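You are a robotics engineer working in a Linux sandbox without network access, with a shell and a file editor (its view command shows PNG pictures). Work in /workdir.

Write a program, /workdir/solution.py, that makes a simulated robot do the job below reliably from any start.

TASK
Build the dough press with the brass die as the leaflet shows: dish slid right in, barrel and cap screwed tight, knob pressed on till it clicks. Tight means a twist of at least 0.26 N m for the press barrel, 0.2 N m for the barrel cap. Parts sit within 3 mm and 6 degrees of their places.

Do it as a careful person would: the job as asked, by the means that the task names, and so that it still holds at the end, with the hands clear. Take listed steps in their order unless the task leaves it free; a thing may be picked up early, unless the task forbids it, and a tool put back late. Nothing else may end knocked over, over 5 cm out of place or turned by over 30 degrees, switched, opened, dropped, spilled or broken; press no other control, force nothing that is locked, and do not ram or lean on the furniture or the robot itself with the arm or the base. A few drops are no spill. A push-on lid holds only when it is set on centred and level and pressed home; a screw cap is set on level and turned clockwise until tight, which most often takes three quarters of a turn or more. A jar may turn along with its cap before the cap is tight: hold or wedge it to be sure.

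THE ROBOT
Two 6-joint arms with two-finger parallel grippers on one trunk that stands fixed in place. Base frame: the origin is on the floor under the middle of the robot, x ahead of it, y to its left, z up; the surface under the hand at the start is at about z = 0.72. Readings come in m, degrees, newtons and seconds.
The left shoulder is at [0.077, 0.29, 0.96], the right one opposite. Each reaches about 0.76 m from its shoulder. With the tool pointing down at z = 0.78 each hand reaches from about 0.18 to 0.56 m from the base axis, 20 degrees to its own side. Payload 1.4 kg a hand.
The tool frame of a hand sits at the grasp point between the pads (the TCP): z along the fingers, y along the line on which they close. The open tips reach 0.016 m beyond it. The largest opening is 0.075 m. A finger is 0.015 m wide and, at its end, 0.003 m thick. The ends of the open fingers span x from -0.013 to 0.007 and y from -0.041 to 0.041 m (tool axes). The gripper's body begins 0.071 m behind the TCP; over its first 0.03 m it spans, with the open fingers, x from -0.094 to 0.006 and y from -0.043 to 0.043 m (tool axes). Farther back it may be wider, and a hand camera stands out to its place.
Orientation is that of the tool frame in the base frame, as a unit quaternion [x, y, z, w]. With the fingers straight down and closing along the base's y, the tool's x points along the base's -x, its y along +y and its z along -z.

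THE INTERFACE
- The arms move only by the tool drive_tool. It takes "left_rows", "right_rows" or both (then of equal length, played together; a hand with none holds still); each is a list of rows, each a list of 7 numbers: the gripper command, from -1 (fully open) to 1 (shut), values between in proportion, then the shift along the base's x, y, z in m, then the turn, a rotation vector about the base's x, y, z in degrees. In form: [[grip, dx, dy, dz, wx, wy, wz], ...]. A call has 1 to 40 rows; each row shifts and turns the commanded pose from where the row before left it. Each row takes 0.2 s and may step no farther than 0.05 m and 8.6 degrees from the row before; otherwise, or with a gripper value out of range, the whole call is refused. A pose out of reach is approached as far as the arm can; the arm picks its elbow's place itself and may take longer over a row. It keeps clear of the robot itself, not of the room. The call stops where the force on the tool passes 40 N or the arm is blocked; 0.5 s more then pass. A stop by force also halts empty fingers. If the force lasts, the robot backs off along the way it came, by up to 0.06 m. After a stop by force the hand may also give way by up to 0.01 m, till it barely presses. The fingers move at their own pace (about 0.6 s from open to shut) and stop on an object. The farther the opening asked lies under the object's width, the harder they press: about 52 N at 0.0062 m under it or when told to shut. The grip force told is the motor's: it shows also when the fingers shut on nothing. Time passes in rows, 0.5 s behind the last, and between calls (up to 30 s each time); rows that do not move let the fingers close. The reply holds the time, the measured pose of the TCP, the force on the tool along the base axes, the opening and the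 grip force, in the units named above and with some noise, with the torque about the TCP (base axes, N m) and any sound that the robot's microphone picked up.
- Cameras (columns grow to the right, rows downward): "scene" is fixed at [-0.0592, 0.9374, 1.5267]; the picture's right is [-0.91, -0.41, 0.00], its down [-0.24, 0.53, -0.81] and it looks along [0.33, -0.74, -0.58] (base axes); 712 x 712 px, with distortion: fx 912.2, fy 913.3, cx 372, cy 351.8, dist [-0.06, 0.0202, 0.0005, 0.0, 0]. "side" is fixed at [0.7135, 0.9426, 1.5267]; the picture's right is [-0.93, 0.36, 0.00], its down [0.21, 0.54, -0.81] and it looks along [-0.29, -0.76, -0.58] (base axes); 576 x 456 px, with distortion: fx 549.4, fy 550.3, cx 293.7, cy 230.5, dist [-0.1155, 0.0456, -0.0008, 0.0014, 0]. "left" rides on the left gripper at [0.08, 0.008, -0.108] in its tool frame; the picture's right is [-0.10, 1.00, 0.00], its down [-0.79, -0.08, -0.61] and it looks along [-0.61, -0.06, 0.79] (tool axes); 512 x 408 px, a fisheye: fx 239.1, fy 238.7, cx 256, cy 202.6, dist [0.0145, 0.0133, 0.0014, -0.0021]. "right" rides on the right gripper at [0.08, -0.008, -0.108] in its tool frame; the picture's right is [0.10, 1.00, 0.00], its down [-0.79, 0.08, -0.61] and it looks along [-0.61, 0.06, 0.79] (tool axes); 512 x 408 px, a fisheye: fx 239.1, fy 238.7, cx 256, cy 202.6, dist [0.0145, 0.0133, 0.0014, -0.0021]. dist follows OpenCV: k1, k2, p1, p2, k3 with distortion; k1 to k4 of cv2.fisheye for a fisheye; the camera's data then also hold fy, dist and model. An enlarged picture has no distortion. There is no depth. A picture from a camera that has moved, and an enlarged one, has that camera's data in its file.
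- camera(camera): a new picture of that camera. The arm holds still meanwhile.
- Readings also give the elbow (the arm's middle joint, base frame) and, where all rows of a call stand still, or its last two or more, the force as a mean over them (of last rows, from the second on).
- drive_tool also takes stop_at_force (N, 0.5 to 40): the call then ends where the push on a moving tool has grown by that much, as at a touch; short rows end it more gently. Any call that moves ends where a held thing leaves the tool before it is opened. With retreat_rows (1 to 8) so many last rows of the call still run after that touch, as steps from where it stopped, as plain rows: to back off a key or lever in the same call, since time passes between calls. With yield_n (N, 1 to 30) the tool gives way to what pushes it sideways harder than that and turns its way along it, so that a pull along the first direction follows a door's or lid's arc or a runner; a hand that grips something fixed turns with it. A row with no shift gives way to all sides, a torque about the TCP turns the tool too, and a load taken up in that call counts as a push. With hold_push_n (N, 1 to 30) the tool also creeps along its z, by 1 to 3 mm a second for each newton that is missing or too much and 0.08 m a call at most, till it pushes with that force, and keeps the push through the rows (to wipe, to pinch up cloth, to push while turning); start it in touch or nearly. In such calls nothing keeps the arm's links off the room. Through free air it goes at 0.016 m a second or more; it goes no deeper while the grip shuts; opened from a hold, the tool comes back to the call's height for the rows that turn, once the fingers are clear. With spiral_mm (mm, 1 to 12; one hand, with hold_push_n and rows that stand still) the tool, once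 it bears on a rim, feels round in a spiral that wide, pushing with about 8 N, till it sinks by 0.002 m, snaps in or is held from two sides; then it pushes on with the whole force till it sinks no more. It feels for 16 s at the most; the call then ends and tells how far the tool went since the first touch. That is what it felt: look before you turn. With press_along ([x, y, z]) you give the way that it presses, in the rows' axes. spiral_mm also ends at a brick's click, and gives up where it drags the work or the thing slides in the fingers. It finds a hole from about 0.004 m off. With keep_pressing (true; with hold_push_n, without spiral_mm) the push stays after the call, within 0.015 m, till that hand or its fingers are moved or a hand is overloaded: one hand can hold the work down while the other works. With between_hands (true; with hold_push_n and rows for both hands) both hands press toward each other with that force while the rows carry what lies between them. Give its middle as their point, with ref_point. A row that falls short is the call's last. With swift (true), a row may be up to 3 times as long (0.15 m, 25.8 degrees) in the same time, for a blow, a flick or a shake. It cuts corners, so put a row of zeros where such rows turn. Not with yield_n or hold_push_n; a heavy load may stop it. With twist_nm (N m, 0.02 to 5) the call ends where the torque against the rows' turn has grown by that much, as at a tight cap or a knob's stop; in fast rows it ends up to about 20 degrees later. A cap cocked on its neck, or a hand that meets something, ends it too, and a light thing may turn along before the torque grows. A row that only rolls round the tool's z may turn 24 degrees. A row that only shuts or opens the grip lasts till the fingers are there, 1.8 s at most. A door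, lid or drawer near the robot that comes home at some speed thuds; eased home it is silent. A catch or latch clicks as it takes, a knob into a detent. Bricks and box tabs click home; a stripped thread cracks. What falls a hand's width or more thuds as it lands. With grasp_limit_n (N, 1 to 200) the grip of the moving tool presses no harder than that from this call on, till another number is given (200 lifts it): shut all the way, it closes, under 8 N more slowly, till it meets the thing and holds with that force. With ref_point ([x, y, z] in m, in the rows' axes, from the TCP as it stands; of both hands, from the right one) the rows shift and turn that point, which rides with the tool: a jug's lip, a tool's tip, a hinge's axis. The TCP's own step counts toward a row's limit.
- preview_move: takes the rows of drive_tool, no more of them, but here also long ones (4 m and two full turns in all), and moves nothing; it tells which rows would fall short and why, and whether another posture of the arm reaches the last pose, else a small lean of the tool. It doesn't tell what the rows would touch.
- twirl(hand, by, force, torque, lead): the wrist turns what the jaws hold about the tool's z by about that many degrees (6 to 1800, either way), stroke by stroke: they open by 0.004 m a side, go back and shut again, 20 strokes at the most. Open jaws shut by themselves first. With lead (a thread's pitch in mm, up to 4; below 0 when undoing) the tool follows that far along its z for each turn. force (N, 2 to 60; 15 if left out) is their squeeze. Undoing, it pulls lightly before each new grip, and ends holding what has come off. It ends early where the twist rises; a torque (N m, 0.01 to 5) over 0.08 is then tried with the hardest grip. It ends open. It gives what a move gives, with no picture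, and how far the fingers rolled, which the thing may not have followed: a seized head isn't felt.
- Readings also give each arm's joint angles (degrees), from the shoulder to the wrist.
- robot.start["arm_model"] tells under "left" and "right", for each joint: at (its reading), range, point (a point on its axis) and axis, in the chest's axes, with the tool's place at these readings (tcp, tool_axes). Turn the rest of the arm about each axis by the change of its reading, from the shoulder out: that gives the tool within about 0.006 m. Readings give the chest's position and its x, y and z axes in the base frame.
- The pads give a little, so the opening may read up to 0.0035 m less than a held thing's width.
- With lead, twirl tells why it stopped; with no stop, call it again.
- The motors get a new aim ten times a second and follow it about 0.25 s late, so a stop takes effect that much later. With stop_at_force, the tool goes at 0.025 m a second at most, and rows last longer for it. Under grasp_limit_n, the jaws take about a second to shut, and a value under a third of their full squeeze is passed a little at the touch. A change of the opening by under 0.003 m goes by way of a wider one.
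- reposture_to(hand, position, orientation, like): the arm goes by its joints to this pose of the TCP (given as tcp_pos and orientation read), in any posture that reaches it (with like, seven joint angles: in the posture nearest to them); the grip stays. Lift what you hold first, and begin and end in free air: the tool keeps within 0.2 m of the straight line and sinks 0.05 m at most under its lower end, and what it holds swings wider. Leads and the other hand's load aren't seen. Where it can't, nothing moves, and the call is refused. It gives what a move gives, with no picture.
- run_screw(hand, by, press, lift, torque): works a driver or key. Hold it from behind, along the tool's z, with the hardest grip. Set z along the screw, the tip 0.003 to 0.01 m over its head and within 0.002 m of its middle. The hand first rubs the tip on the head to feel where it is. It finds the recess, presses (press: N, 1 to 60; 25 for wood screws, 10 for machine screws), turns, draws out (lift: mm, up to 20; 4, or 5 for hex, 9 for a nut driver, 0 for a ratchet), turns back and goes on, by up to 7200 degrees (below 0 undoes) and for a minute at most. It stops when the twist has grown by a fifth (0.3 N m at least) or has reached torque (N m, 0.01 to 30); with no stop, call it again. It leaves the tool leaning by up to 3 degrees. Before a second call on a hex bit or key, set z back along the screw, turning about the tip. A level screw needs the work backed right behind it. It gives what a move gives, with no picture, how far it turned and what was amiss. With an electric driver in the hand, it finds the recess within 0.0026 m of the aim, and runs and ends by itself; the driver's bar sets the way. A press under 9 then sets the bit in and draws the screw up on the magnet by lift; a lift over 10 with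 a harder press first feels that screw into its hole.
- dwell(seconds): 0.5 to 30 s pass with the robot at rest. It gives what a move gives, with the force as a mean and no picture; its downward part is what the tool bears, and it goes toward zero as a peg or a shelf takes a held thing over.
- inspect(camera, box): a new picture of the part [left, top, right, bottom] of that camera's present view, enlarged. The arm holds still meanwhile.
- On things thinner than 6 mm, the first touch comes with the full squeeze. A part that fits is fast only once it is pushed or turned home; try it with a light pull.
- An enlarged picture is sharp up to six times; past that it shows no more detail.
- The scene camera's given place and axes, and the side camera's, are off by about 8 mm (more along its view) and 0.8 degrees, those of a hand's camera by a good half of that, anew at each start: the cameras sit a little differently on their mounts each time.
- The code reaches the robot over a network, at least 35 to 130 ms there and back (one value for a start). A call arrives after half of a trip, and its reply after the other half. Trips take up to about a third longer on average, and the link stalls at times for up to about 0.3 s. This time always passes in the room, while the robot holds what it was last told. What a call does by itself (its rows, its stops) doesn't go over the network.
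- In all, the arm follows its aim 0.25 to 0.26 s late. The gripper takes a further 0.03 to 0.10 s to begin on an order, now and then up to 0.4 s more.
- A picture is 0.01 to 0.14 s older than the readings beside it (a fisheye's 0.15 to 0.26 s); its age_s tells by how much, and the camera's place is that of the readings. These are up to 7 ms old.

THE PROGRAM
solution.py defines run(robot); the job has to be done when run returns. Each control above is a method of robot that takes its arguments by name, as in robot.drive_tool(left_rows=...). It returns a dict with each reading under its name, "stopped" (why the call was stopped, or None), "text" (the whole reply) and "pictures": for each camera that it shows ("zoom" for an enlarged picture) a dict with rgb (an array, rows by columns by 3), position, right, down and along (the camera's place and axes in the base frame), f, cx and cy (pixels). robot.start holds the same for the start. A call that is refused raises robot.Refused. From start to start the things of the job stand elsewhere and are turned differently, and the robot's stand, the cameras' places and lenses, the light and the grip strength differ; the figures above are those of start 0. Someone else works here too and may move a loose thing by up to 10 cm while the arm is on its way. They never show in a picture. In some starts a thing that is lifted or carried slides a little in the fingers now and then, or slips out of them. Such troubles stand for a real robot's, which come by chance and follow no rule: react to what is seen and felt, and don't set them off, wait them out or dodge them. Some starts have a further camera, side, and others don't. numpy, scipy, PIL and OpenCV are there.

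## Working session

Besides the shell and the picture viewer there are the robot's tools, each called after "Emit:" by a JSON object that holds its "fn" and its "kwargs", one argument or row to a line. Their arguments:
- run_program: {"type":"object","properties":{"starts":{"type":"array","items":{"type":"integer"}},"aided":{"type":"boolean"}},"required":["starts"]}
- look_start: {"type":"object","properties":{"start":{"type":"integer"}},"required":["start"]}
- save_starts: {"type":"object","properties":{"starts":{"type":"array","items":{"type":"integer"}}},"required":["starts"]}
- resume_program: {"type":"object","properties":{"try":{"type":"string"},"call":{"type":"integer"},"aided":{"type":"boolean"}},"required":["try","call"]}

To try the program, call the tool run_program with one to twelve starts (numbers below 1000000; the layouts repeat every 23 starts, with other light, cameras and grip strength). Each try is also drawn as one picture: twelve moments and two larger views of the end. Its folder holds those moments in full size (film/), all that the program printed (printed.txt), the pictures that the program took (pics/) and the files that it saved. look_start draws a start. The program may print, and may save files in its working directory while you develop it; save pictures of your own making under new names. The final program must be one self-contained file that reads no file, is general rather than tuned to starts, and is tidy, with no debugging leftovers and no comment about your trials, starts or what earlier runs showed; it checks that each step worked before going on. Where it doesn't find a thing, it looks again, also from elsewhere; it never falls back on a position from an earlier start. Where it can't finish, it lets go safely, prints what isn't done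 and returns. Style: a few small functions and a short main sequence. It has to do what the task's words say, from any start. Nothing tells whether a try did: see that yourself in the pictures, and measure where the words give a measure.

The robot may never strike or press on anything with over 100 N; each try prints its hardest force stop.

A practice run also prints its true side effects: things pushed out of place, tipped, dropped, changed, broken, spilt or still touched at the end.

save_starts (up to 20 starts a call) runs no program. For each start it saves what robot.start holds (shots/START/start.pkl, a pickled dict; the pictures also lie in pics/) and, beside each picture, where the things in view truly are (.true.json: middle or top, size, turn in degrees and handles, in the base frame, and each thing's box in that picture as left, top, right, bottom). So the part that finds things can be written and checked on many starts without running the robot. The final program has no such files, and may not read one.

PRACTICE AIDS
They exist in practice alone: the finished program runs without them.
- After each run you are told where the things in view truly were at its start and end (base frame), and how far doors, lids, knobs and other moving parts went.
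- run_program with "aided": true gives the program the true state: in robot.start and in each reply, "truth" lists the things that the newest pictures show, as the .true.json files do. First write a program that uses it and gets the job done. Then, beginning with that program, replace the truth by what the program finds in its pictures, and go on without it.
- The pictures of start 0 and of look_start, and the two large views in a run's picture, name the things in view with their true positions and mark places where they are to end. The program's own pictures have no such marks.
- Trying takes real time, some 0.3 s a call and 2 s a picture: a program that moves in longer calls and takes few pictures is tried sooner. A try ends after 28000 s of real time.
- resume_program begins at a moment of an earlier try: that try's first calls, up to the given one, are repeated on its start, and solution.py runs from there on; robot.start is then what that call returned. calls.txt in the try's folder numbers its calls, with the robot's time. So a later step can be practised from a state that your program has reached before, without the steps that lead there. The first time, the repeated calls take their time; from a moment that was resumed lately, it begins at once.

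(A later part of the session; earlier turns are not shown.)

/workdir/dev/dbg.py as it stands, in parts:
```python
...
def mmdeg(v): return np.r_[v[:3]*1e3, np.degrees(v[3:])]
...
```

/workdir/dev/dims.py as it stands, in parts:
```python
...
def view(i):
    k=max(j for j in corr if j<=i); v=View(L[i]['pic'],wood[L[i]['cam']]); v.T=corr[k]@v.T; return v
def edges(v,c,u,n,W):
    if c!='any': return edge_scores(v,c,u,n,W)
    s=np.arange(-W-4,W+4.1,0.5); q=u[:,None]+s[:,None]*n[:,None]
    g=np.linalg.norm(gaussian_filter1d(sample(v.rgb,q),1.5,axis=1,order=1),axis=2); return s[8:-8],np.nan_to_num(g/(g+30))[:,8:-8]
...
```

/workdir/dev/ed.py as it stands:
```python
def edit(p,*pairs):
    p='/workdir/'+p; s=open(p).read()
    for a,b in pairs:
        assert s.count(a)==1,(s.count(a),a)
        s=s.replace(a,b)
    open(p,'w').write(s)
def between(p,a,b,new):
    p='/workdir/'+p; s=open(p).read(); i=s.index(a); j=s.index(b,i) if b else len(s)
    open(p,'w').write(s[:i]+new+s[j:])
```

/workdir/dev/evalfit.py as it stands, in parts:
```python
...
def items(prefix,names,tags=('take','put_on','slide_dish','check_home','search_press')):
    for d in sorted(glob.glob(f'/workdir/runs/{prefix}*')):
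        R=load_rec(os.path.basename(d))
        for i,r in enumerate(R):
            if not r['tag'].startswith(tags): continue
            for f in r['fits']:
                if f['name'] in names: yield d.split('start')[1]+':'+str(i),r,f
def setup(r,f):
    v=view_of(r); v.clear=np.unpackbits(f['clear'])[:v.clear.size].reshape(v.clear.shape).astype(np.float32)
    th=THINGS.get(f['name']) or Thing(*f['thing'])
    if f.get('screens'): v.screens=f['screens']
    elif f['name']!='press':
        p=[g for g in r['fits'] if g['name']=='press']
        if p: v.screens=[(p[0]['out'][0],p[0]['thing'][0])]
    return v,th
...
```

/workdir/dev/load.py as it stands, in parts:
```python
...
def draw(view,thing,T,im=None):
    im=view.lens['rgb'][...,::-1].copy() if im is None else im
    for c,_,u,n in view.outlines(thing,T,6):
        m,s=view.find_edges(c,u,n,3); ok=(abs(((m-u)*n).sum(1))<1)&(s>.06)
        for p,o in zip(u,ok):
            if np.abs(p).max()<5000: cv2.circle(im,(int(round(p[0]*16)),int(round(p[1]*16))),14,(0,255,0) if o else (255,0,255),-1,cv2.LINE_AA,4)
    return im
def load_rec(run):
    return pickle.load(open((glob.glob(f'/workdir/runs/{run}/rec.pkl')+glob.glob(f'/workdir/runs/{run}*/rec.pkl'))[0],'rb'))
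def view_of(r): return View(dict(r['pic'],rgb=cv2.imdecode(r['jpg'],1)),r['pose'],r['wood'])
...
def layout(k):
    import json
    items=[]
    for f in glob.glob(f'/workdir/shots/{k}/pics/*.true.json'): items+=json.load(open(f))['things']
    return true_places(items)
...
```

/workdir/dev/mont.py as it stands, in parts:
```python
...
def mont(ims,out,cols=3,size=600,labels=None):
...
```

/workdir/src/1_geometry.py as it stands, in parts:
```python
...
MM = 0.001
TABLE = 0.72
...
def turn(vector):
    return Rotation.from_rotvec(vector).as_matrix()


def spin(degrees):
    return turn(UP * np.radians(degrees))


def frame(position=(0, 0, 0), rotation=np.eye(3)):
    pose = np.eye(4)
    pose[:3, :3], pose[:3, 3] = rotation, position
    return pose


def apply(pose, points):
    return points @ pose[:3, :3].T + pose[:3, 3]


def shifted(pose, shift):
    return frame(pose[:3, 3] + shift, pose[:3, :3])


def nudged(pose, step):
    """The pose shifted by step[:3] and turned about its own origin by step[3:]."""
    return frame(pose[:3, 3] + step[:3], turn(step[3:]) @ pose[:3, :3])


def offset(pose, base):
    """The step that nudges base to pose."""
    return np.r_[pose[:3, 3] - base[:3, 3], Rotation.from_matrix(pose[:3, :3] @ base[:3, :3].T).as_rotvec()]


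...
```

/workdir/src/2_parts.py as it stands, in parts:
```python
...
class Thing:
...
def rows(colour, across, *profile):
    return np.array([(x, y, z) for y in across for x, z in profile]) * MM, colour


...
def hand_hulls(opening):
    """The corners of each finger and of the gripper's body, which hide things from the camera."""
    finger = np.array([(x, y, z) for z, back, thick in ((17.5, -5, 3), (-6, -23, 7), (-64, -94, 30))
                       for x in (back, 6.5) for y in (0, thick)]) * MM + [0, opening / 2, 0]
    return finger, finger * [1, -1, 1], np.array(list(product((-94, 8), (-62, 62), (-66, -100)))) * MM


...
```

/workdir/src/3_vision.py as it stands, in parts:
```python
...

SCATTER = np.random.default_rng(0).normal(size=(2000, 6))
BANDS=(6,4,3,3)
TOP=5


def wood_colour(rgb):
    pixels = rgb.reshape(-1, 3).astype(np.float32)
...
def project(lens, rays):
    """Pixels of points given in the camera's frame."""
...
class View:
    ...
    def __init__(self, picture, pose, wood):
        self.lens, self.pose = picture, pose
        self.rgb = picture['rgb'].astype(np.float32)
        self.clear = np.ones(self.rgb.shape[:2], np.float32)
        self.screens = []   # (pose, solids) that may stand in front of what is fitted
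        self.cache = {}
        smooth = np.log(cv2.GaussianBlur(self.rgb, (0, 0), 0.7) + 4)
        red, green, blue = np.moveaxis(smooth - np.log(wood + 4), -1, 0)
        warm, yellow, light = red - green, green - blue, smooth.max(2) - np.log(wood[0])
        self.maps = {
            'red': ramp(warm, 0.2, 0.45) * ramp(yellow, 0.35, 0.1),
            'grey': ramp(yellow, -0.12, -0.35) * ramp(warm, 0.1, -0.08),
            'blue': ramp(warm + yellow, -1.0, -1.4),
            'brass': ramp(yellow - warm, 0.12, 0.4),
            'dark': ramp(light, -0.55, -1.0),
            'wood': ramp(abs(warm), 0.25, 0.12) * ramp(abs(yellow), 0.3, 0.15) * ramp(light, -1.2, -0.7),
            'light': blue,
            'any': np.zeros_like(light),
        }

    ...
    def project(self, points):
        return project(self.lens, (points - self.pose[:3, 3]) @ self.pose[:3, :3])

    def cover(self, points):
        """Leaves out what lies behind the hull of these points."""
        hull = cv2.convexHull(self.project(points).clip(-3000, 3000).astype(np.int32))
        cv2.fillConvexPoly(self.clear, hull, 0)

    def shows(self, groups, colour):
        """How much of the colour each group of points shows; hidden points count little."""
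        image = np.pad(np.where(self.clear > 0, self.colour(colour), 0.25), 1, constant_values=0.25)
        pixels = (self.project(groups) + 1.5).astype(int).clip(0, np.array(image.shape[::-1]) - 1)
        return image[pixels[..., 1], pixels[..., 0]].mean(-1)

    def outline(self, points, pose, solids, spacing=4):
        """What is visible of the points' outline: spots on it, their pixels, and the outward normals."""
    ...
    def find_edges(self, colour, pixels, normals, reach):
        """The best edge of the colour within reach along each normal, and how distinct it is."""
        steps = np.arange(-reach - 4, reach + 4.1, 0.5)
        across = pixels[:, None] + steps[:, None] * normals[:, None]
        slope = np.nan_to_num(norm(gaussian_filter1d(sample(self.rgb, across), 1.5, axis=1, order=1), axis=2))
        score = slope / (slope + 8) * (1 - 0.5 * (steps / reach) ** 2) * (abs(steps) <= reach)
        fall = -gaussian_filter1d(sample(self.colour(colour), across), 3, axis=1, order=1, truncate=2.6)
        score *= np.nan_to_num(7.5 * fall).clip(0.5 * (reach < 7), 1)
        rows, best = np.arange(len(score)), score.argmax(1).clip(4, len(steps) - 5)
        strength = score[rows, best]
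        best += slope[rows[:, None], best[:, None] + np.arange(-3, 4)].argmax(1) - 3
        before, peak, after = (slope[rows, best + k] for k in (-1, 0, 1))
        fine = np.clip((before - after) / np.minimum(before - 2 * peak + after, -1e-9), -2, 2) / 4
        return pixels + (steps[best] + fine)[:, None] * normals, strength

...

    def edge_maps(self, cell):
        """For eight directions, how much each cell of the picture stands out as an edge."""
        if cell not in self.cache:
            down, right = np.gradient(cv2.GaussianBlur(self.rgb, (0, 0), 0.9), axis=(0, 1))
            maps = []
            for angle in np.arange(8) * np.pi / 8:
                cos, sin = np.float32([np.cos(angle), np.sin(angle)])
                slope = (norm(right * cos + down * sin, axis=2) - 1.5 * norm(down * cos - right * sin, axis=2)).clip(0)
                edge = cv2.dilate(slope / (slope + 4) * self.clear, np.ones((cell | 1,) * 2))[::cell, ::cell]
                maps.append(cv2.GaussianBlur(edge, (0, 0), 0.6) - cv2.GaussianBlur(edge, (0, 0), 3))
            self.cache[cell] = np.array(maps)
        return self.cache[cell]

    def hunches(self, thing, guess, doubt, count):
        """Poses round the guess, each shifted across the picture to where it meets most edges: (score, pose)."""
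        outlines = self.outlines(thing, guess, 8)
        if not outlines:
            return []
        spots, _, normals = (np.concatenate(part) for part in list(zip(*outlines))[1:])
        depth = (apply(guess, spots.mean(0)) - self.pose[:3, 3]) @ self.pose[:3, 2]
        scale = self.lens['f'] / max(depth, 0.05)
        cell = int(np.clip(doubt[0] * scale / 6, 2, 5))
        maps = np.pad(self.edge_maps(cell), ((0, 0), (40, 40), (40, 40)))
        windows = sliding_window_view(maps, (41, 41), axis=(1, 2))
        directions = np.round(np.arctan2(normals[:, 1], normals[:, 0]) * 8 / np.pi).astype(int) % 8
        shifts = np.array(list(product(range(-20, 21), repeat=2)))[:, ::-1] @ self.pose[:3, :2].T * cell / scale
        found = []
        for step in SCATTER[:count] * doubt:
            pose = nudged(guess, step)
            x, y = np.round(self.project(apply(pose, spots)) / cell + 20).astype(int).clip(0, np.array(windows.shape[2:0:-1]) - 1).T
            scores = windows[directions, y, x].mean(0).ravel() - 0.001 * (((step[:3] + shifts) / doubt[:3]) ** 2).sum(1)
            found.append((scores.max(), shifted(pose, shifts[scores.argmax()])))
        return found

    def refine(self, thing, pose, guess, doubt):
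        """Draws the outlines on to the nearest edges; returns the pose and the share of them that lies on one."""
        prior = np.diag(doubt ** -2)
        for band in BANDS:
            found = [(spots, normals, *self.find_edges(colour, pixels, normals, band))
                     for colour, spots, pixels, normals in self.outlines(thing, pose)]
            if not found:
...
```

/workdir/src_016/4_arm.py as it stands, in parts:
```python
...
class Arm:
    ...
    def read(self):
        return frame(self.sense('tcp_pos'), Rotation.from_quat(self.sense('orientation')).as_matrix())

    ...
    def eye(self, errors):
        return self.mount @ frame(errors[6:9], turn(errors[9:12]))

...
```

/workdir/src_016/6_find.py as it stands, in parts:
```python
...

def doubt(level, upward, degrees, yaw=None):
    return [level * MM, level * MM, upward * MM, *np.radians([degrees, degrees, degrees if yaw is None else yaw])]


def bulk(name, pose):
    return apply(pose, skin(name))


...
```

```bash
cd /workdir && python3 - <<'EOF'
exec(open('/workdir/dev/ed.py').read())
between('src/3_vision.py','    def edge_maps(self',None,'''    def edge_maps(self, cell):
        """For eight directions, how much each cell of the picture stands out as an edge."""
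        if cell not in self.edges:
            down, right = np.gradient(cv2.GaussianBlur(self.rgb, (0, 0), 0.9), axis=(0, 1))
            maps = []
            for angle in np.arange(8, dtype=np.float32) * np.pi / 8:
                cos, sin = np.cos(angle), np.sin(angle)
                slope = (norm(right * cos + down * sin, axis=2) - 1.5 * norm(down * cos - right * sin, axis=2)).clip(0)
                edge = cv2.dilate(slope / (slope + 4), np.ones((cell | 1,) * 2))[::cell, ::cell]
                maps.append(np.pad(cv2.GaussianBlur(edge, (0, 0), 0.6) - cv2.GaussianBlur(edge, (0, 0), 3), 40))
            self.edges[cell] = np.array(maps)
        return self.edges[cell]

    def hunches(self, thing, guess, doubt, count):
        """Trial poses round the guess, each shifted across the picture to where it meets most edges."""
        outlines = self.outlines(thing, guess, 8)
        if not outlines:
            return
        spots, normals = (np.vstack([outline[k] for outline in outlines]) for k in (1, 3))
        directions = np.round(np.arctan2(normals[:, 1], normals[:, 0]) * 8 / np.pi).astype(int) % 8
        scale = self.lens['f'] / max((apply(guess, spots.mean(0)) - self.pose[:3, 3]) @ self.pose[:3, 2], 0.05)
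        cell = int(np.clip(norm(doubt[:3], axis=1).max() * scale / 6, 2, 5))
        windows = sliding_window_view(self.edge_maps(cell), (41, 41), axis=(1, 2))
        shifts = np.array(list(product(range(-20, 21), repeat=2))) @ self.pose[:3, 1::-1].T * cell / scale
        strains = shifts @ inv(doubt)[:, :3].T
        for trial in SCATTER[:count]:
            pose = nudged(guess, doubt @ trial)
            x, y = (self.project(apply(pose, spots)) / cell + 20.5).astype(int).T
            scores = windows[directions, y.clip(0, windows.shape[1] - 1), x.clip(0, windows.shape[2] - 1)].mean(0).ravel()
            scores -= 0.001 * ((trial + strains) ** 2).sum(1)
            yield scores.max(), shifted(pose, shifts[scores.argmax()]), guess

    def refine(self, thing, pose, guess, doubt):
        """Draws the outlines on to the nearest edges; returns a score, the pose and the share of them on an edge."""
        prior = inv(doubt @ doubt.T)
        for band in (7, 5, 3, 3):
            found = [(spots, normals, *self.find_edges(colour, pixels, normals, band))
                     for colour, spots, pixels, normals in self.outlines(thing, pose)]
            if not found:
                return -1, guess, 0
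            spots, normals, marks, strength = map(np.concatenate, zip(*found))
            trust, scale = np.where(strength > 0.06, np.minimum(strength / 0.25, 1), 0), max(band / 8, 0.4)

            def misses(trial):
                return ((self.project(apply(trial, spots)) - marks) * normals).sum(1)

            for slack in (3, 1, 1, 1):
                miss = misses(pose)
                slopes = np.array([misses(nudged(pose, 1e-5 * axis)) - miss for axis in np.eye(6)]) / 1e-5
                weighted = slopes * trust / (1 + (miss / scale / slack) ** 2) / (4 * scale) ** 2
                pose = nudged(pose, -np.linalg.solve(weighted @ slopes.T + prior,
                                                     weighted @ miss + prior @ offset(pose, guess)))
        share = np.sum((abs(misses(pose)) < 1) & (trust > 0)) / max(len(spots), 60)
        return share - 0.004 * offset(pose, guess) @ prior @ offset(pose, guess), pose, share

    def fit(self, thing, doubt, *guesses):
        """The pose near one of the guesses that suits the picture best, and the share of its outlines that is seen."""
        count = max(len(SCATTER) // len(guesses), 50)
        hunches = [hunch for guess in guesses for hunch in self.hunches(thing, guess, doubt, count)]
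        best = sorted(hunches, key=lambda hunch: -hunch[0])[:6]
        starts = [(guesses[0], guesses[0])] + [(pose, guess) for _, pose, guess in best]
        return max((self.refine(thing, *start, doubt) for start in starts), key=lambda fit: fit[0])[1:]


''')
edit('src/3_vision.py',("        self.cache = {}\n","        self.edges = {}\n"),
("SCATTER = np.random.default_rng(0).normal(size=(2000, 6))\nBANDS=(6,4,3,3)\nTOP=5\n\n\n",'''SCATTER = np.random.default_rng(0).normal(size=(360, 6))


def doubt(level, upward, degrees, yaw=None):
    """How far a guessed pose may be off, from millimetres and degrees: each column is one likely step."""
    return np.diag([level * MM, level * MM, upward * MM, *np.radians([degrees, degrees, yaw or degrees])])


'''),(".clip(0.5 * (reach < 7), 1)",".clip(0.5, 1)"))
between('src/6_find.py','def doubt(','def bulk','')
EOF
cat > dev/t.py <<'EOF'
exec(open('/workdir/dev/evalfit.py').read().split("if __name__")[0])
import collections
which=sys.argv[1]
S=collections.defaultdict(list)
for d in sorted(glob.glob('/workdir/runs/016*')):
    R=load_rec(os.path.basename(d)); k=d.split('start')[1]; T=layout(int(k))
    for i,r in enumerate(R):
        if not r['tag'].startswith(which) or r['call']>70: continue
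        for name in {f['name'] for f in r['fits']}:
            F=[f for f in r['fits'] if f['name']==name]
            for G in ([F] if name!='leaflet' else [F[:7]]):
                old=max(G,key=lambda f:f['out'][1]); v,th=setup(r,G[0]); t0=time.time()
                if name=='tips': th=Thing(*G[0]['thing'])
                p,s=v.fit(th,np.diag(G[0]['doubt']),*[f['guess'] for f in G])
                e=lambda q: norm((q-T[name])[:2,3])*1e3 if name in T else -1
                S[name].append((f'{k}:{i}',old['out'][1],s,e(old['out'][0]),e(p),norm((p-old['out'][0])[:3,3])*1e3,time.time()-t0))
for n,L in S.items():
    true=[x for x in L if min(x[3],x[4])<45 and max(x[1:3])>.4]; false=[x for x in L if x not in true]
    print(n,len(true),'old %.2f new %.2f min %.2f t %.1f'%(np.mean([x[1] for x in true]),np.mean([x[2] for x in true]),min(x[2] for x in true),np.mean([x[6] for x in L])) if true else '', 'false max old %.2f new %.2f'%(max(x[1] for x in false),max(x[2] for x in false)) if false else '', ' | '.join('%s %.2f>%.2f e%.0f>%.0f d%.0f'%x[:6] for x in true if x[2]<x[1]-.07 or x[5]>4))
EOF
export OMP_NUM_THREADS=1; (python3 dev/t.py survey > /tmp/o1 &  python3 dev/t.py calib > /tmp/o2; wait; cat /tmp/o1 /tmp/o2)
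```

```text
press 8 old 0.76 new 0.73 min 0.55 t 0.7  7:1 0.74>0.55 e-1>-1 d3
leaflet 7 old 0.57 new 0.58 min 0.43 t 0.2 false max old 0.58 new 0.67 4:16 0.44>0.43 e-1>-1 d10 | 4:29 0.42>0.48 e-1>-1 d15 | 8:16 0.45>0.50 e-1>-1 d10
dish 8 old 0.73 new 0.76 min 0.66 t 0.4 false max old 0.36 new 0.50 2:34 0.84>0.66 e18>14 d7 | 3:34 0.76>0.74 e11>11 d5 | 4:17 0.58>0.66 e23>20 d6 | 6:32 0.81>0.84 e13>13 d5
die 8 old 0.81 new 0.81 min 0.77 t 0.2  
gasket 11 old 0.60 new 0.67 min 0.52 t 0.2 false max old 0.17 new 0.39 8:20 0.20>0.82 e30>17 d47
barrel 8 old 0.80 new 0.81 min 0.74 t 0.4  2:21 0.91>0.77 e15>15 d0
plunger 8 old 0.89 new 0.89 min 0.85 t 0.3 false max old 0.25 new 0.28 
cap 8 old 0.94 new 0.95 min 0.77 t 0.2  
noodle die 9 old 0.76 new 0.76 min 0.69 t 0.2 false max old 0.72 new 0.73 
knob 8 old 0.83 new 0.83 min 0.76 t 0.2 false max old 0.80 new 0.81 
tips 33 old 0.67 new 0.68 min 0.64 t 0.2  7:9 0.28>0.67 e-1>-1 d9
stand 80 old 0.78 new 0.79 min 0.61 t 0.4  8:5 0.82>0.75 e11>9 d2
```

```bash
cd /workdir && cat > dev/t.py <<'EOF'
exec(open('/workdir/dev/evalfit.py').read().split("if __name__")[0])
ims=[];lab=[]
for d in sorted(glob.glob('/workdir/runs/016*')):
    R=load_rec(os.path.basename(d)); k=d.split('start')[1]; T=layout(int(k)); n=0
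    for i,r in enumerate(R):
        if not r['tag'].startswith('survey'): continue
        for name in ('leaflet','dish'):
            F=[f for f in r['fits'] if f['name']==name]
            if not F or name=='leaflet' and (n or k in '26'): continue
            G=F[:7] if name=='leaflet' else F
            v,th=setup(r,G[0]); p,s=v.fit(th,np.diag(G[0]['doubt']),*[f['guess'] for f in G])
            e=norm((p-T[name])[:2,3])*1e3 if name in T else -1
            if name=='dish' and (e<45 or s<.45 or len(ims)>8): continue
            n+=name=='leaflet'
            im=draw(v,th,p); ims.append(im); lab.append(f'{k}:{i} {name} {s:.2f} e{e:.0f}')
mont(ims[:9],'/tmp/a.png',3,512,lab)
EOF
python3 dev/t.py
```

```text
(no output)
```

View /tmp/a.png

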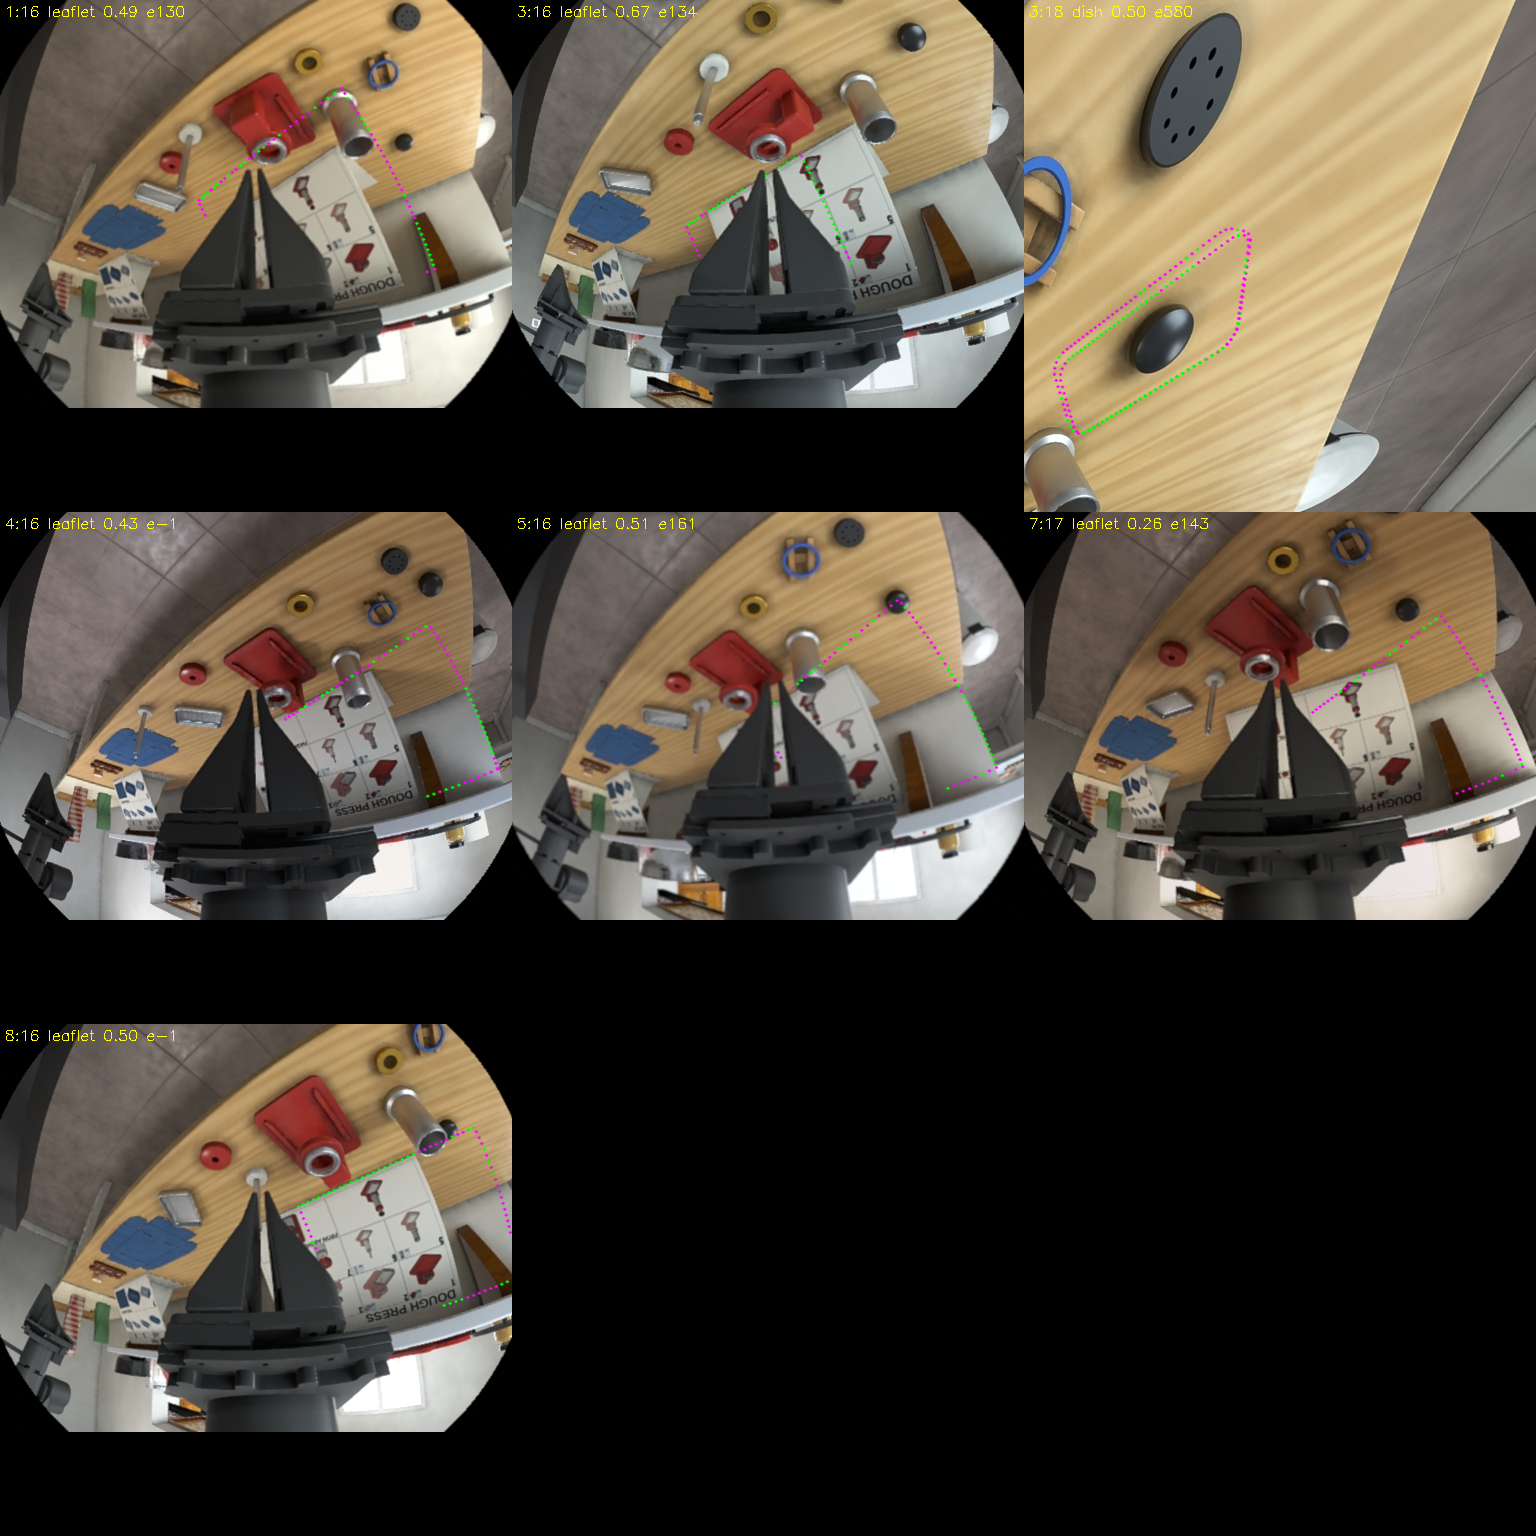

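```bash
cd /workdir && cat > dev/t.py <<'EOF'
exec(open('/workdir/dev/evalfit.py').read().split("if __name__")[0])
ims=[];lab=[]
A=range(-200,201,20)
P=[rows('grey',A,(6,8),(15,21),(40,55)),rows('wood',A,(-8,0),(-20,0)),*(rows('wood',(222*s,240*s),(5,7),(25,35)) for s in (-1,1))]
def find_leaflet(view):
    spots=np.array(list(product(np.arange(.4,.8,.005),np.arange(-.3,.3,.015),[TABLE])))
    yaws=range(-24,25,4)
    scores=np.array([sum(w*view.shows(spots[:,None]+p@spin(y).T,c) for (p,c),w in zip(P,(1,1,.15,.15))) for y in yaws])
    k,i=np.unravel_index(scores.argmax(),scores.shape); return frame(spots[i],spin(yaws[k])),scores.max()
for d in sorted(glob.glob('/workdir/runs/016*')):
    R=load_rec(os.path.basename(d)); k=d.split('start')[1]; T=layout(int(k)); n=0
    D=pickle.load(open(d+'/state_prep.pkl','rb')); G=D['bench']['places']['stand']@inv(T['stand'])
    for i,r in enumerate(R):
        if not r['tag'].startswith('survey') or r['pic'].get('model')!='fisheye' or not 10<i<36: continue
        v=view_of(r); a=D['arms'][int(r['pose'][1,3]<0)]; e=a['errors']; H=r['pose']@inv(a['mount']@frame(e[6:9],turn(e[9:12])))
        for h in hand_hulls(.004): v.cover(apply(H,h))
        t0=time.time(); p,s=find_leaflet(v); print(k,i,'%.2f'%s,mmdeg(offset(p,G@T['leaflet']))[[0,1,5]].round() if 'leaflet' in T else p[:2,3],'%.1fs'%(time.time()-t0),end=' | ')
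    print()
EOF
python3 dev/t.py
```

```text
1 16 1.64 [-235. -160.   -3.] 0.4s | 1 26 1.99 [  0. -10.   1.] 0.3s | 1 29 1.82 [-10. -10.   1.] 0.3s | 
2 16 1.78 [ 2.  2. -1.] 0.3s | 2 27 1.64 [-3. 17. -1.] 0.3s | 2 33 1.78 [ -3. -13.   3.] 0.3s | 
3 16 1.72 [-6. -5. -1.] 0.3s | 3 27 1.86 [  4. -20.  -1.] 0.3s | 3 33 1.96 [-1. -5. -1.] 0.3s | 
4 16 1.52 [0.69 0.11] 0.3s | 4 26 1.54 [ 0.45 -0.3 ] 0.3s | 4 29 1.41 [ 0.54 -0.3 ] 0.3s | 
5 16 1.45 [-10.   5.  -0.] 0.3s | 5 28 1.68 [-5.  5. -0.] 0.3s | 5 34 1.49 [-15. 350. -28.] 0.3s | 
6 16 1.76 [-10.  31.   1.] 0.4s | 6 27 2.00 [ -5. -14.   1.] 0.4s | 6 31 1.98 [-10. -14.   1.] 0.4s | 
7 17 1.70 [-6.  9.  0.] 0.3s | 7 29 1.61 [ -31. -111.    4.] 0.3s | 7 35 1.92 [-6. -6.  0.] 0.3s | 
8 16 1.85 [ 0.45 -0.3 ] 0.3s | 8 29 1.90 [ 0.45 -0.3 ] 0.3s | 
```

```bash
cd /workdir && wc -l src/*.py dev/dbg.py && cat src/1_geometry.py src/2_parts.py
```

```text
  123 src/1_geometry.py
  127 src/2_parts.py
  180 src/3_vision.py
  152 src/4_arm.py
  185 src/5_bench.py
  177 src/6_find.py
  253 src/7_steps.py
  110 dev/dbg.py
 1307 total
"""Builds the dough press: dish, brass die, gasket, barrel, plunger, cap and knob, in that order.

The arms' readings are a few degrees off, so each arm is first calibrated by looking at the stand
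and at its own fingertips. Every part is then measured in the hand camera before it is gripped, while
it is held over its place, and after it has been let go. Poses are 4 x 4 matrices in metres; shapes
are written in millimetres, with z counted from a thing's underside.
"""
from dataclasses import dataclass
from itertools import islice, product

import cv2
import numpy as np
from numpy.lib.stride_tricks import sliding_window_view
from numpy.linalg import inv, norm
from scipy.ndimage import gaussian_filter1d
from scipy.optimize import least_squares
from scipy.spatial.transform import Rotation

MM = 0.001
TABLE = 0.72
UP = np.array([0.0, 0.0, 1.0])


class Trouble(Exception):
    """A step did not work."""


# ---------------------------------------------------------------- geometry

def turn(vector):
    return Rotation.from_rotvec(vector).as_matrix()


def spin(degrees):
    return turn(UP * np.radians(degrees))


def frame(position=(0, 0, 0), rotation=np.eye(3)):
    pose = np.eye(4)
    pose[:3, :3], pose[:3, 3] = rotation, position
    return pose


def apply(pose, points):
    return points @ pose[:3, :3].T + pose[:3, 3]


def shifted(pose, shift):
    return frame(pose[:3, 3] + shift, pose[:3, :3])


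def nudged(pose, step):
    """The pose shifted by step[:3] and turned about its own origin by step[3:]."""
    return frame(pose[:3, 3] + step[:3], turn(step[3:]) @ pose[:3, :3])


def offset(pose, base):
    """The step that nudges base to pose."""
    return np.r_[pose[:3, 3] - base[:3, 3], Rotation.from_matrix(pose[:3, :3] @ base[:3, :3].T).as_rotvec()]


def swung(pose, point, rotation):
    return frame(point - rotation @ point, rotation) @ pose


def heading(vector):
    return np.degrees(np.arctan2(vector[1], vector[0]))


def tilt(pose):
    return np.degrees(np.arccos(min(pose[2, 2], 1)))


def unit(vector):
    return vector / norm(vector)


def ramp(value, low, high):
    return np.clip((value - low) / (high - low), 0, 1)


def tool(yaw, lean):
    """Fingers pointing down, leaned forward towards the heading yaw, closing on a level line."""
    return spin(yaw) @ turn([0, -np.radians(lean), 0]) @ np.diag([-1.0, 1.0, -1.0])


def along(path, pace, turning=6):
    """Poses along the path, at most pace metres and turning degrees apart."""
    poses = path[:1]
    for start, goal in zip(path, path[1:]):
        step = offset(goal, start)
        count = int(np.ceil(max(norm(step[:3]) / pace, np.degrees(norm(step[3:])) / turning) - 1e-6))
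        poses += [nudged(start, step * (k + 1) / count) for k in range(count)]
    return poses


def lathe(*profile, size=(0, 0), y=0, count=72):
    """Points on level circles (radius, z); size stretches them into rounded rectangles."""
    angles = (np.arange(count) + 0.5) * 2 * np.pi / count
    ring = np.c_[np.cos(angles), np.sin(angles), np.zeros(count)]
    return np.vstack([ring * r + np.sign(ring) * [*size, 0] + [0, y, z] for r, z in profile]) * MM


def solid(radius, bottom, top, size=(0, 0), x=0, y=0):
    """An upright cylinder, or with size an upright box with rounded corners."""
    return np.array([x, y, (bottom + top) / 2, *size, (top - bottom) / 2, radius]) * MM


def surface(part):
    """Points on a solid's side."""
    x, y, z, *size, half, radius = part / MM
    rings = [lathe((radius, z + k * half), size=size, y=y, count=16) + [x * MM, 0, 0] for k in (-1, 0, 1)]
    return np.vstack([ring + k * (np.roll(ring, 1, 0) - ring) for ring in rings for k in (0, 0.33, 0.67)])


def distance(points, pose, solids):
    """How far each point lies outside the solids, which stand at pose."""
    solids = np.array(solids)
    out = abs(apply(inv(pose), points)[..., None, :] - solids[:, :3]) - solids[:, 3:6]
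    side, end = norm(out[..., :2].clip(0), axis=-1) - solids[:, 6], out[..., 2]
    return (np.hypot(side.clip(0), end.clip(0)) + np.maximum(side, end).clip(None, 0)).min(-1)


# ---------------------------------------------------------------- the things

@dataclass
class Thing:
    solids: list            # its bulk
    edges: list             # (points, colour): outlines that show more of the colour inside than outside
    patches: list = ()      # (points, colour): what it shows from afar
    yaws: range = range(1)  # the turns in which it looks different
    width: float = 0        # between the pads
    tip: float = 0          # height of the fingertips when it is gripped
    squeeze: float = 50
    rim: float = 0          # height over the table at which it meets the press,
    rest: float = 0         # at which it lies loose on it,
    seat: float = 0         # and at which it ends
    play: float = 0         # how far over its rest it may seem to lie


def patch(colour, *profile):
    return lathe(*profile, count=16), colour


def rows(colour, across, *profile):
    return np.array([(x, y, z) for y in across for x, z in profile]) * MM, colour


PLATE, PAN = (46, 66), (24.4, 49.6)
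THINGS = {
    'stand': Thing(
        [solid(14, 0, 12, PLATE, y=-5), solid(3, 12, 20, (0, 52), 41.5, -16), solid(3, 12, 20, (0, 52), -41.5, -16),
         solid(3, 12, 73, (18.5, 8), y=56), solid(3, 62, 73, (18.5, 25), y=25), solid(33.8, 62, 74.5), solid(25, 75, 84)],
        [(lathe((11.5, 0), (14, 2.5), (14, 9.5), (13.3, 11.3), (11.5, 12), size=PLATE, y=-5), 'red'),
         (lathe((3, 10), (3, 72.3), size=(18.5, 8.1), y=56.3), 'red'),
         (lathe((33.1, 62.1), (34.1, 63.1), (34.1, 73.4)), 'red'),
         (lathe((25.15, 75.8), (25.15, 83.9), (24.2, 85)), '-red'), (lathe((24.2, 85)), 'any')],
        [patch('red', (50, 12)), patch('red', (30, 75)), patch('grey', (22, 84)), patch('-red', (112, 12))],
        range(0, 360, 15)),
    'dish': Thing(
        [solid(13, 5, 17.5, PAN), solid(8, 2, 17.5, PAN)],
        [(lathe((9.5, 1.5), (12, 2.7), (12.9, 4.4), (13, 16.5), (11.8, 18), size=PAN), 'any'),
         (lathe((11.5, 18), size=PAN), 'any')],
        [patch('grey', (12, 17), (32, 17)), patch('wood', (72, 14)), patch('wood', (80, 14))],
        range(0, 180, 15), width=2.5, tip=9.5, rim=20, rest=12, seat=12),
    'die': Thing(
        [solid(20, 0, 11)],
        [(lathe((20, 1), (20, 11), (19, 12)), 'brass'), (lathe((19, 12)), 'any'), (lathe((11, 12)), 'any')],
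        [patch('brass', (15, 12)), patch('-brass', (27, 8)), patch('wood', (33, 4))],
        width=40, tip=3.5, squeeze=25, rim=85, rest=82, seat=82, play=2),
    'gasket': Thing(
        [solid(25, 0, 4)], [(lathe((25, 0), (25, 4)), 'blue'), (lathe((21.65, 4)), 'any')],
        [patch('blue', (23, 3)), patch('-blue', (13, 3)), patch('-blue', (32, 3))],
        width=50, tip=-0.5, squeeze=20, rim=94, rest=85, seat=85, play=3),
    'barrel': Thing(
        [solid(29, 0, 15), solid(23.6, 0, 107.5)],
        [(lathe((29, 15)), 'light'), (lathe((23.65, 19)), '-light'), (lathe((29, 0.3), (29, 15)), 'any'),
         (lathe((23.65, 19), (23.65, 107), (23, 108)), 'any'), (lathe((21.7, 108)), '-light'), (lathe((23, 108)), 'any')],
        [patch('grey', (26, 17)), patch('grey', (10, 108), (21, 108)), patch('wood', (35, 0)), patch('wood', (44, 0))],
        width=47.3, tip=45, rim=94, rest=82, seat=76, play=2),
    'plunger': Thing(
        [solid(19.8, 0, 13), solid(6, 0, 125), solid(4, 0, 135)],
        [(lathe((19.3, 0), (19.9, 0.5), (19.9, 12), (18.6, 14)), 'grey'), (lathe((18.6, 14)), 'any'),
         (lathe((6, 14), (6, 125)), 'any'), (lathe((4, 125), (4, 134), (3, 135)), 'any')],
        [patch('grey', (15, 12)), patch('-dark', (15, 12)), patch('wood', (28, 6)), patch('wood', (36, 6))],
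        width=12, tip=98, rim=184, rest=94, seat=94, play=5),
    'cap': Thing(
        [solid(27.3, 0, 15)],
        [(lathe((27.3, 0), (27.3, 14.9), (20, 16.4), (8, 17)), 'red'), (lathe((27.3, 14.85)), 'any'),
         (lathe((6.7, 16.7)), 'any')],
        [patch('red', (13, 17), (23, 15)), patch('wood', (36, 8))],
        width=55, tip=3, rim=229, rest=180, seat=173.5, play=2.5),
    'knob': Thing(
        [solid(20, 0, 17)],
        [(lathe((19.7, 17.4)), 'grey'), (lathe((20, 2), (20.9, 8.5), (19.7, 17.4), (12, 22.5), (1, 24)), 'dark')],
        [patch('dark', (8, 22), (16, 16)), patch('wood', (30, 12)), patch('wood', (38, 10))],
        width=42, tip=2.5, rim=229, rest=225, seat=219, play=2.5),
    'noodle die': Thing(
        [solid(20, 0, 11)], [(lathe((20, 1), (20, 11), (19, 12)), 'dark'), (lathe((19, 12)), 'grey')],
        [patch('dark', (7, 12), (16, 12)), patch('wood', (28, 8)), patch('wood', (36, 6))]),
    'rest': Thing([solid(1, 0, 12, (16, 30))], []),
    'leaflet': Thing(
        [solid(1, 0, 14 * k + 7, (5, 209), x=10 * k + 5) for k in range(19)],
        [rows('grey', (-210, 210), (0, 1), (190, 263))],
        [rows('grey', range(-195, 196, 30), (40, 55), (70, 96)), rows('wood', range(-60, 61, 20), (-20, 0), (-35, 0)),
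         rows('grey', range(-60, 61, 20), (15, 21)),
         *(rows('-grey', (225 * side, 235 * side), (20, 28), (40, 55)) for side in (-1, 1))],
        range(-30, 31, 10)),
}
PARTS = ('dish', 'die', 'gasket', 'barrel', 'plunger', 'cap', 'knob')
SCREWED = ('barrel', 'cap')
RAILED = -17.5 * MM     # where the dish's middle ends, along the stand
ROBOT = [solid(1, 0, 890, (300, 455), x=-155), solid(55, 890, 1200, x=60, y=300), solid(55, 890, 1200, x=60, y=-300)]
PAD = np.array([6.3, 0, 16]) * MM   # the pads' lowest corner in the tool frame


def fingertips(opening):
    tip = np.array([[-4.65, 0, 16], [6.3, 0, 16], [6.3, 2.35, 17.2], [6.3, 3.05, 16.5],
                    [-22.9, 0, -6], [6.35, 0, -6], [6.35, 7, -6]]) * MM
    return Thing([], [((tip + [0, opening / 2, 0]) * [1, side, 1], 'dark') for side in (-1, 1)])


def hand_balls(opening):
    """The gripper and its camera as balls (x, y, z, radius) in the tool frame."""
    balls = [(x, side * (opening / MM / 2 + radius), z, radius)
             for z, back, radius in ((14.5, -5, 1.5), (10, -9, 2), (4, -14, 2.7), (-6, -23, 3.5), (-18, -33, 6),
                                     (-32, -43, 8), (-47, -56, 10), (-64, -94, 12))
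             for x in np.linspace(back + radius, 6.3 - radius, 4) for side in (-1, 1)]
    balls += [(x, y, -88, 18) for x in (-76, -44, -12) for y in (-28, 0, 28)]
    balls += [(-43, 0, z, 38) for z in (-125, -165, -205)]
    balls += [(87, 0, -117, 26), (52, 0, -130, 12), (20, 0, -140, 12)]
    return np.array(balls) * MM


def hand_hulls(opening):
    """The corners of each finger and of the gripper's body, which hide things from the camera."""
    finger = np.array([(x, y, z) for z, back, thick in ((17.5, -5, 3), (-6, -23, 7), (-64, -94, 30))
                       for x in (back, 6.5) for y in (0, thick)]) * MM + [0, opening / 2, 0]
    return finger, finger * [1, -1, 1], np.array(list(product((-94, 8), (-62, 62), (-66, -100)))) * MM


def skin(name):
    return np.vstack([surface(part) for part in THINGS[name].solids])


def seat(name):
    """Where a part ends, in the stand's frame."""
    return np.array([0, RAILED * (name == 'dish'), THINGS[name].seat * MM])
```

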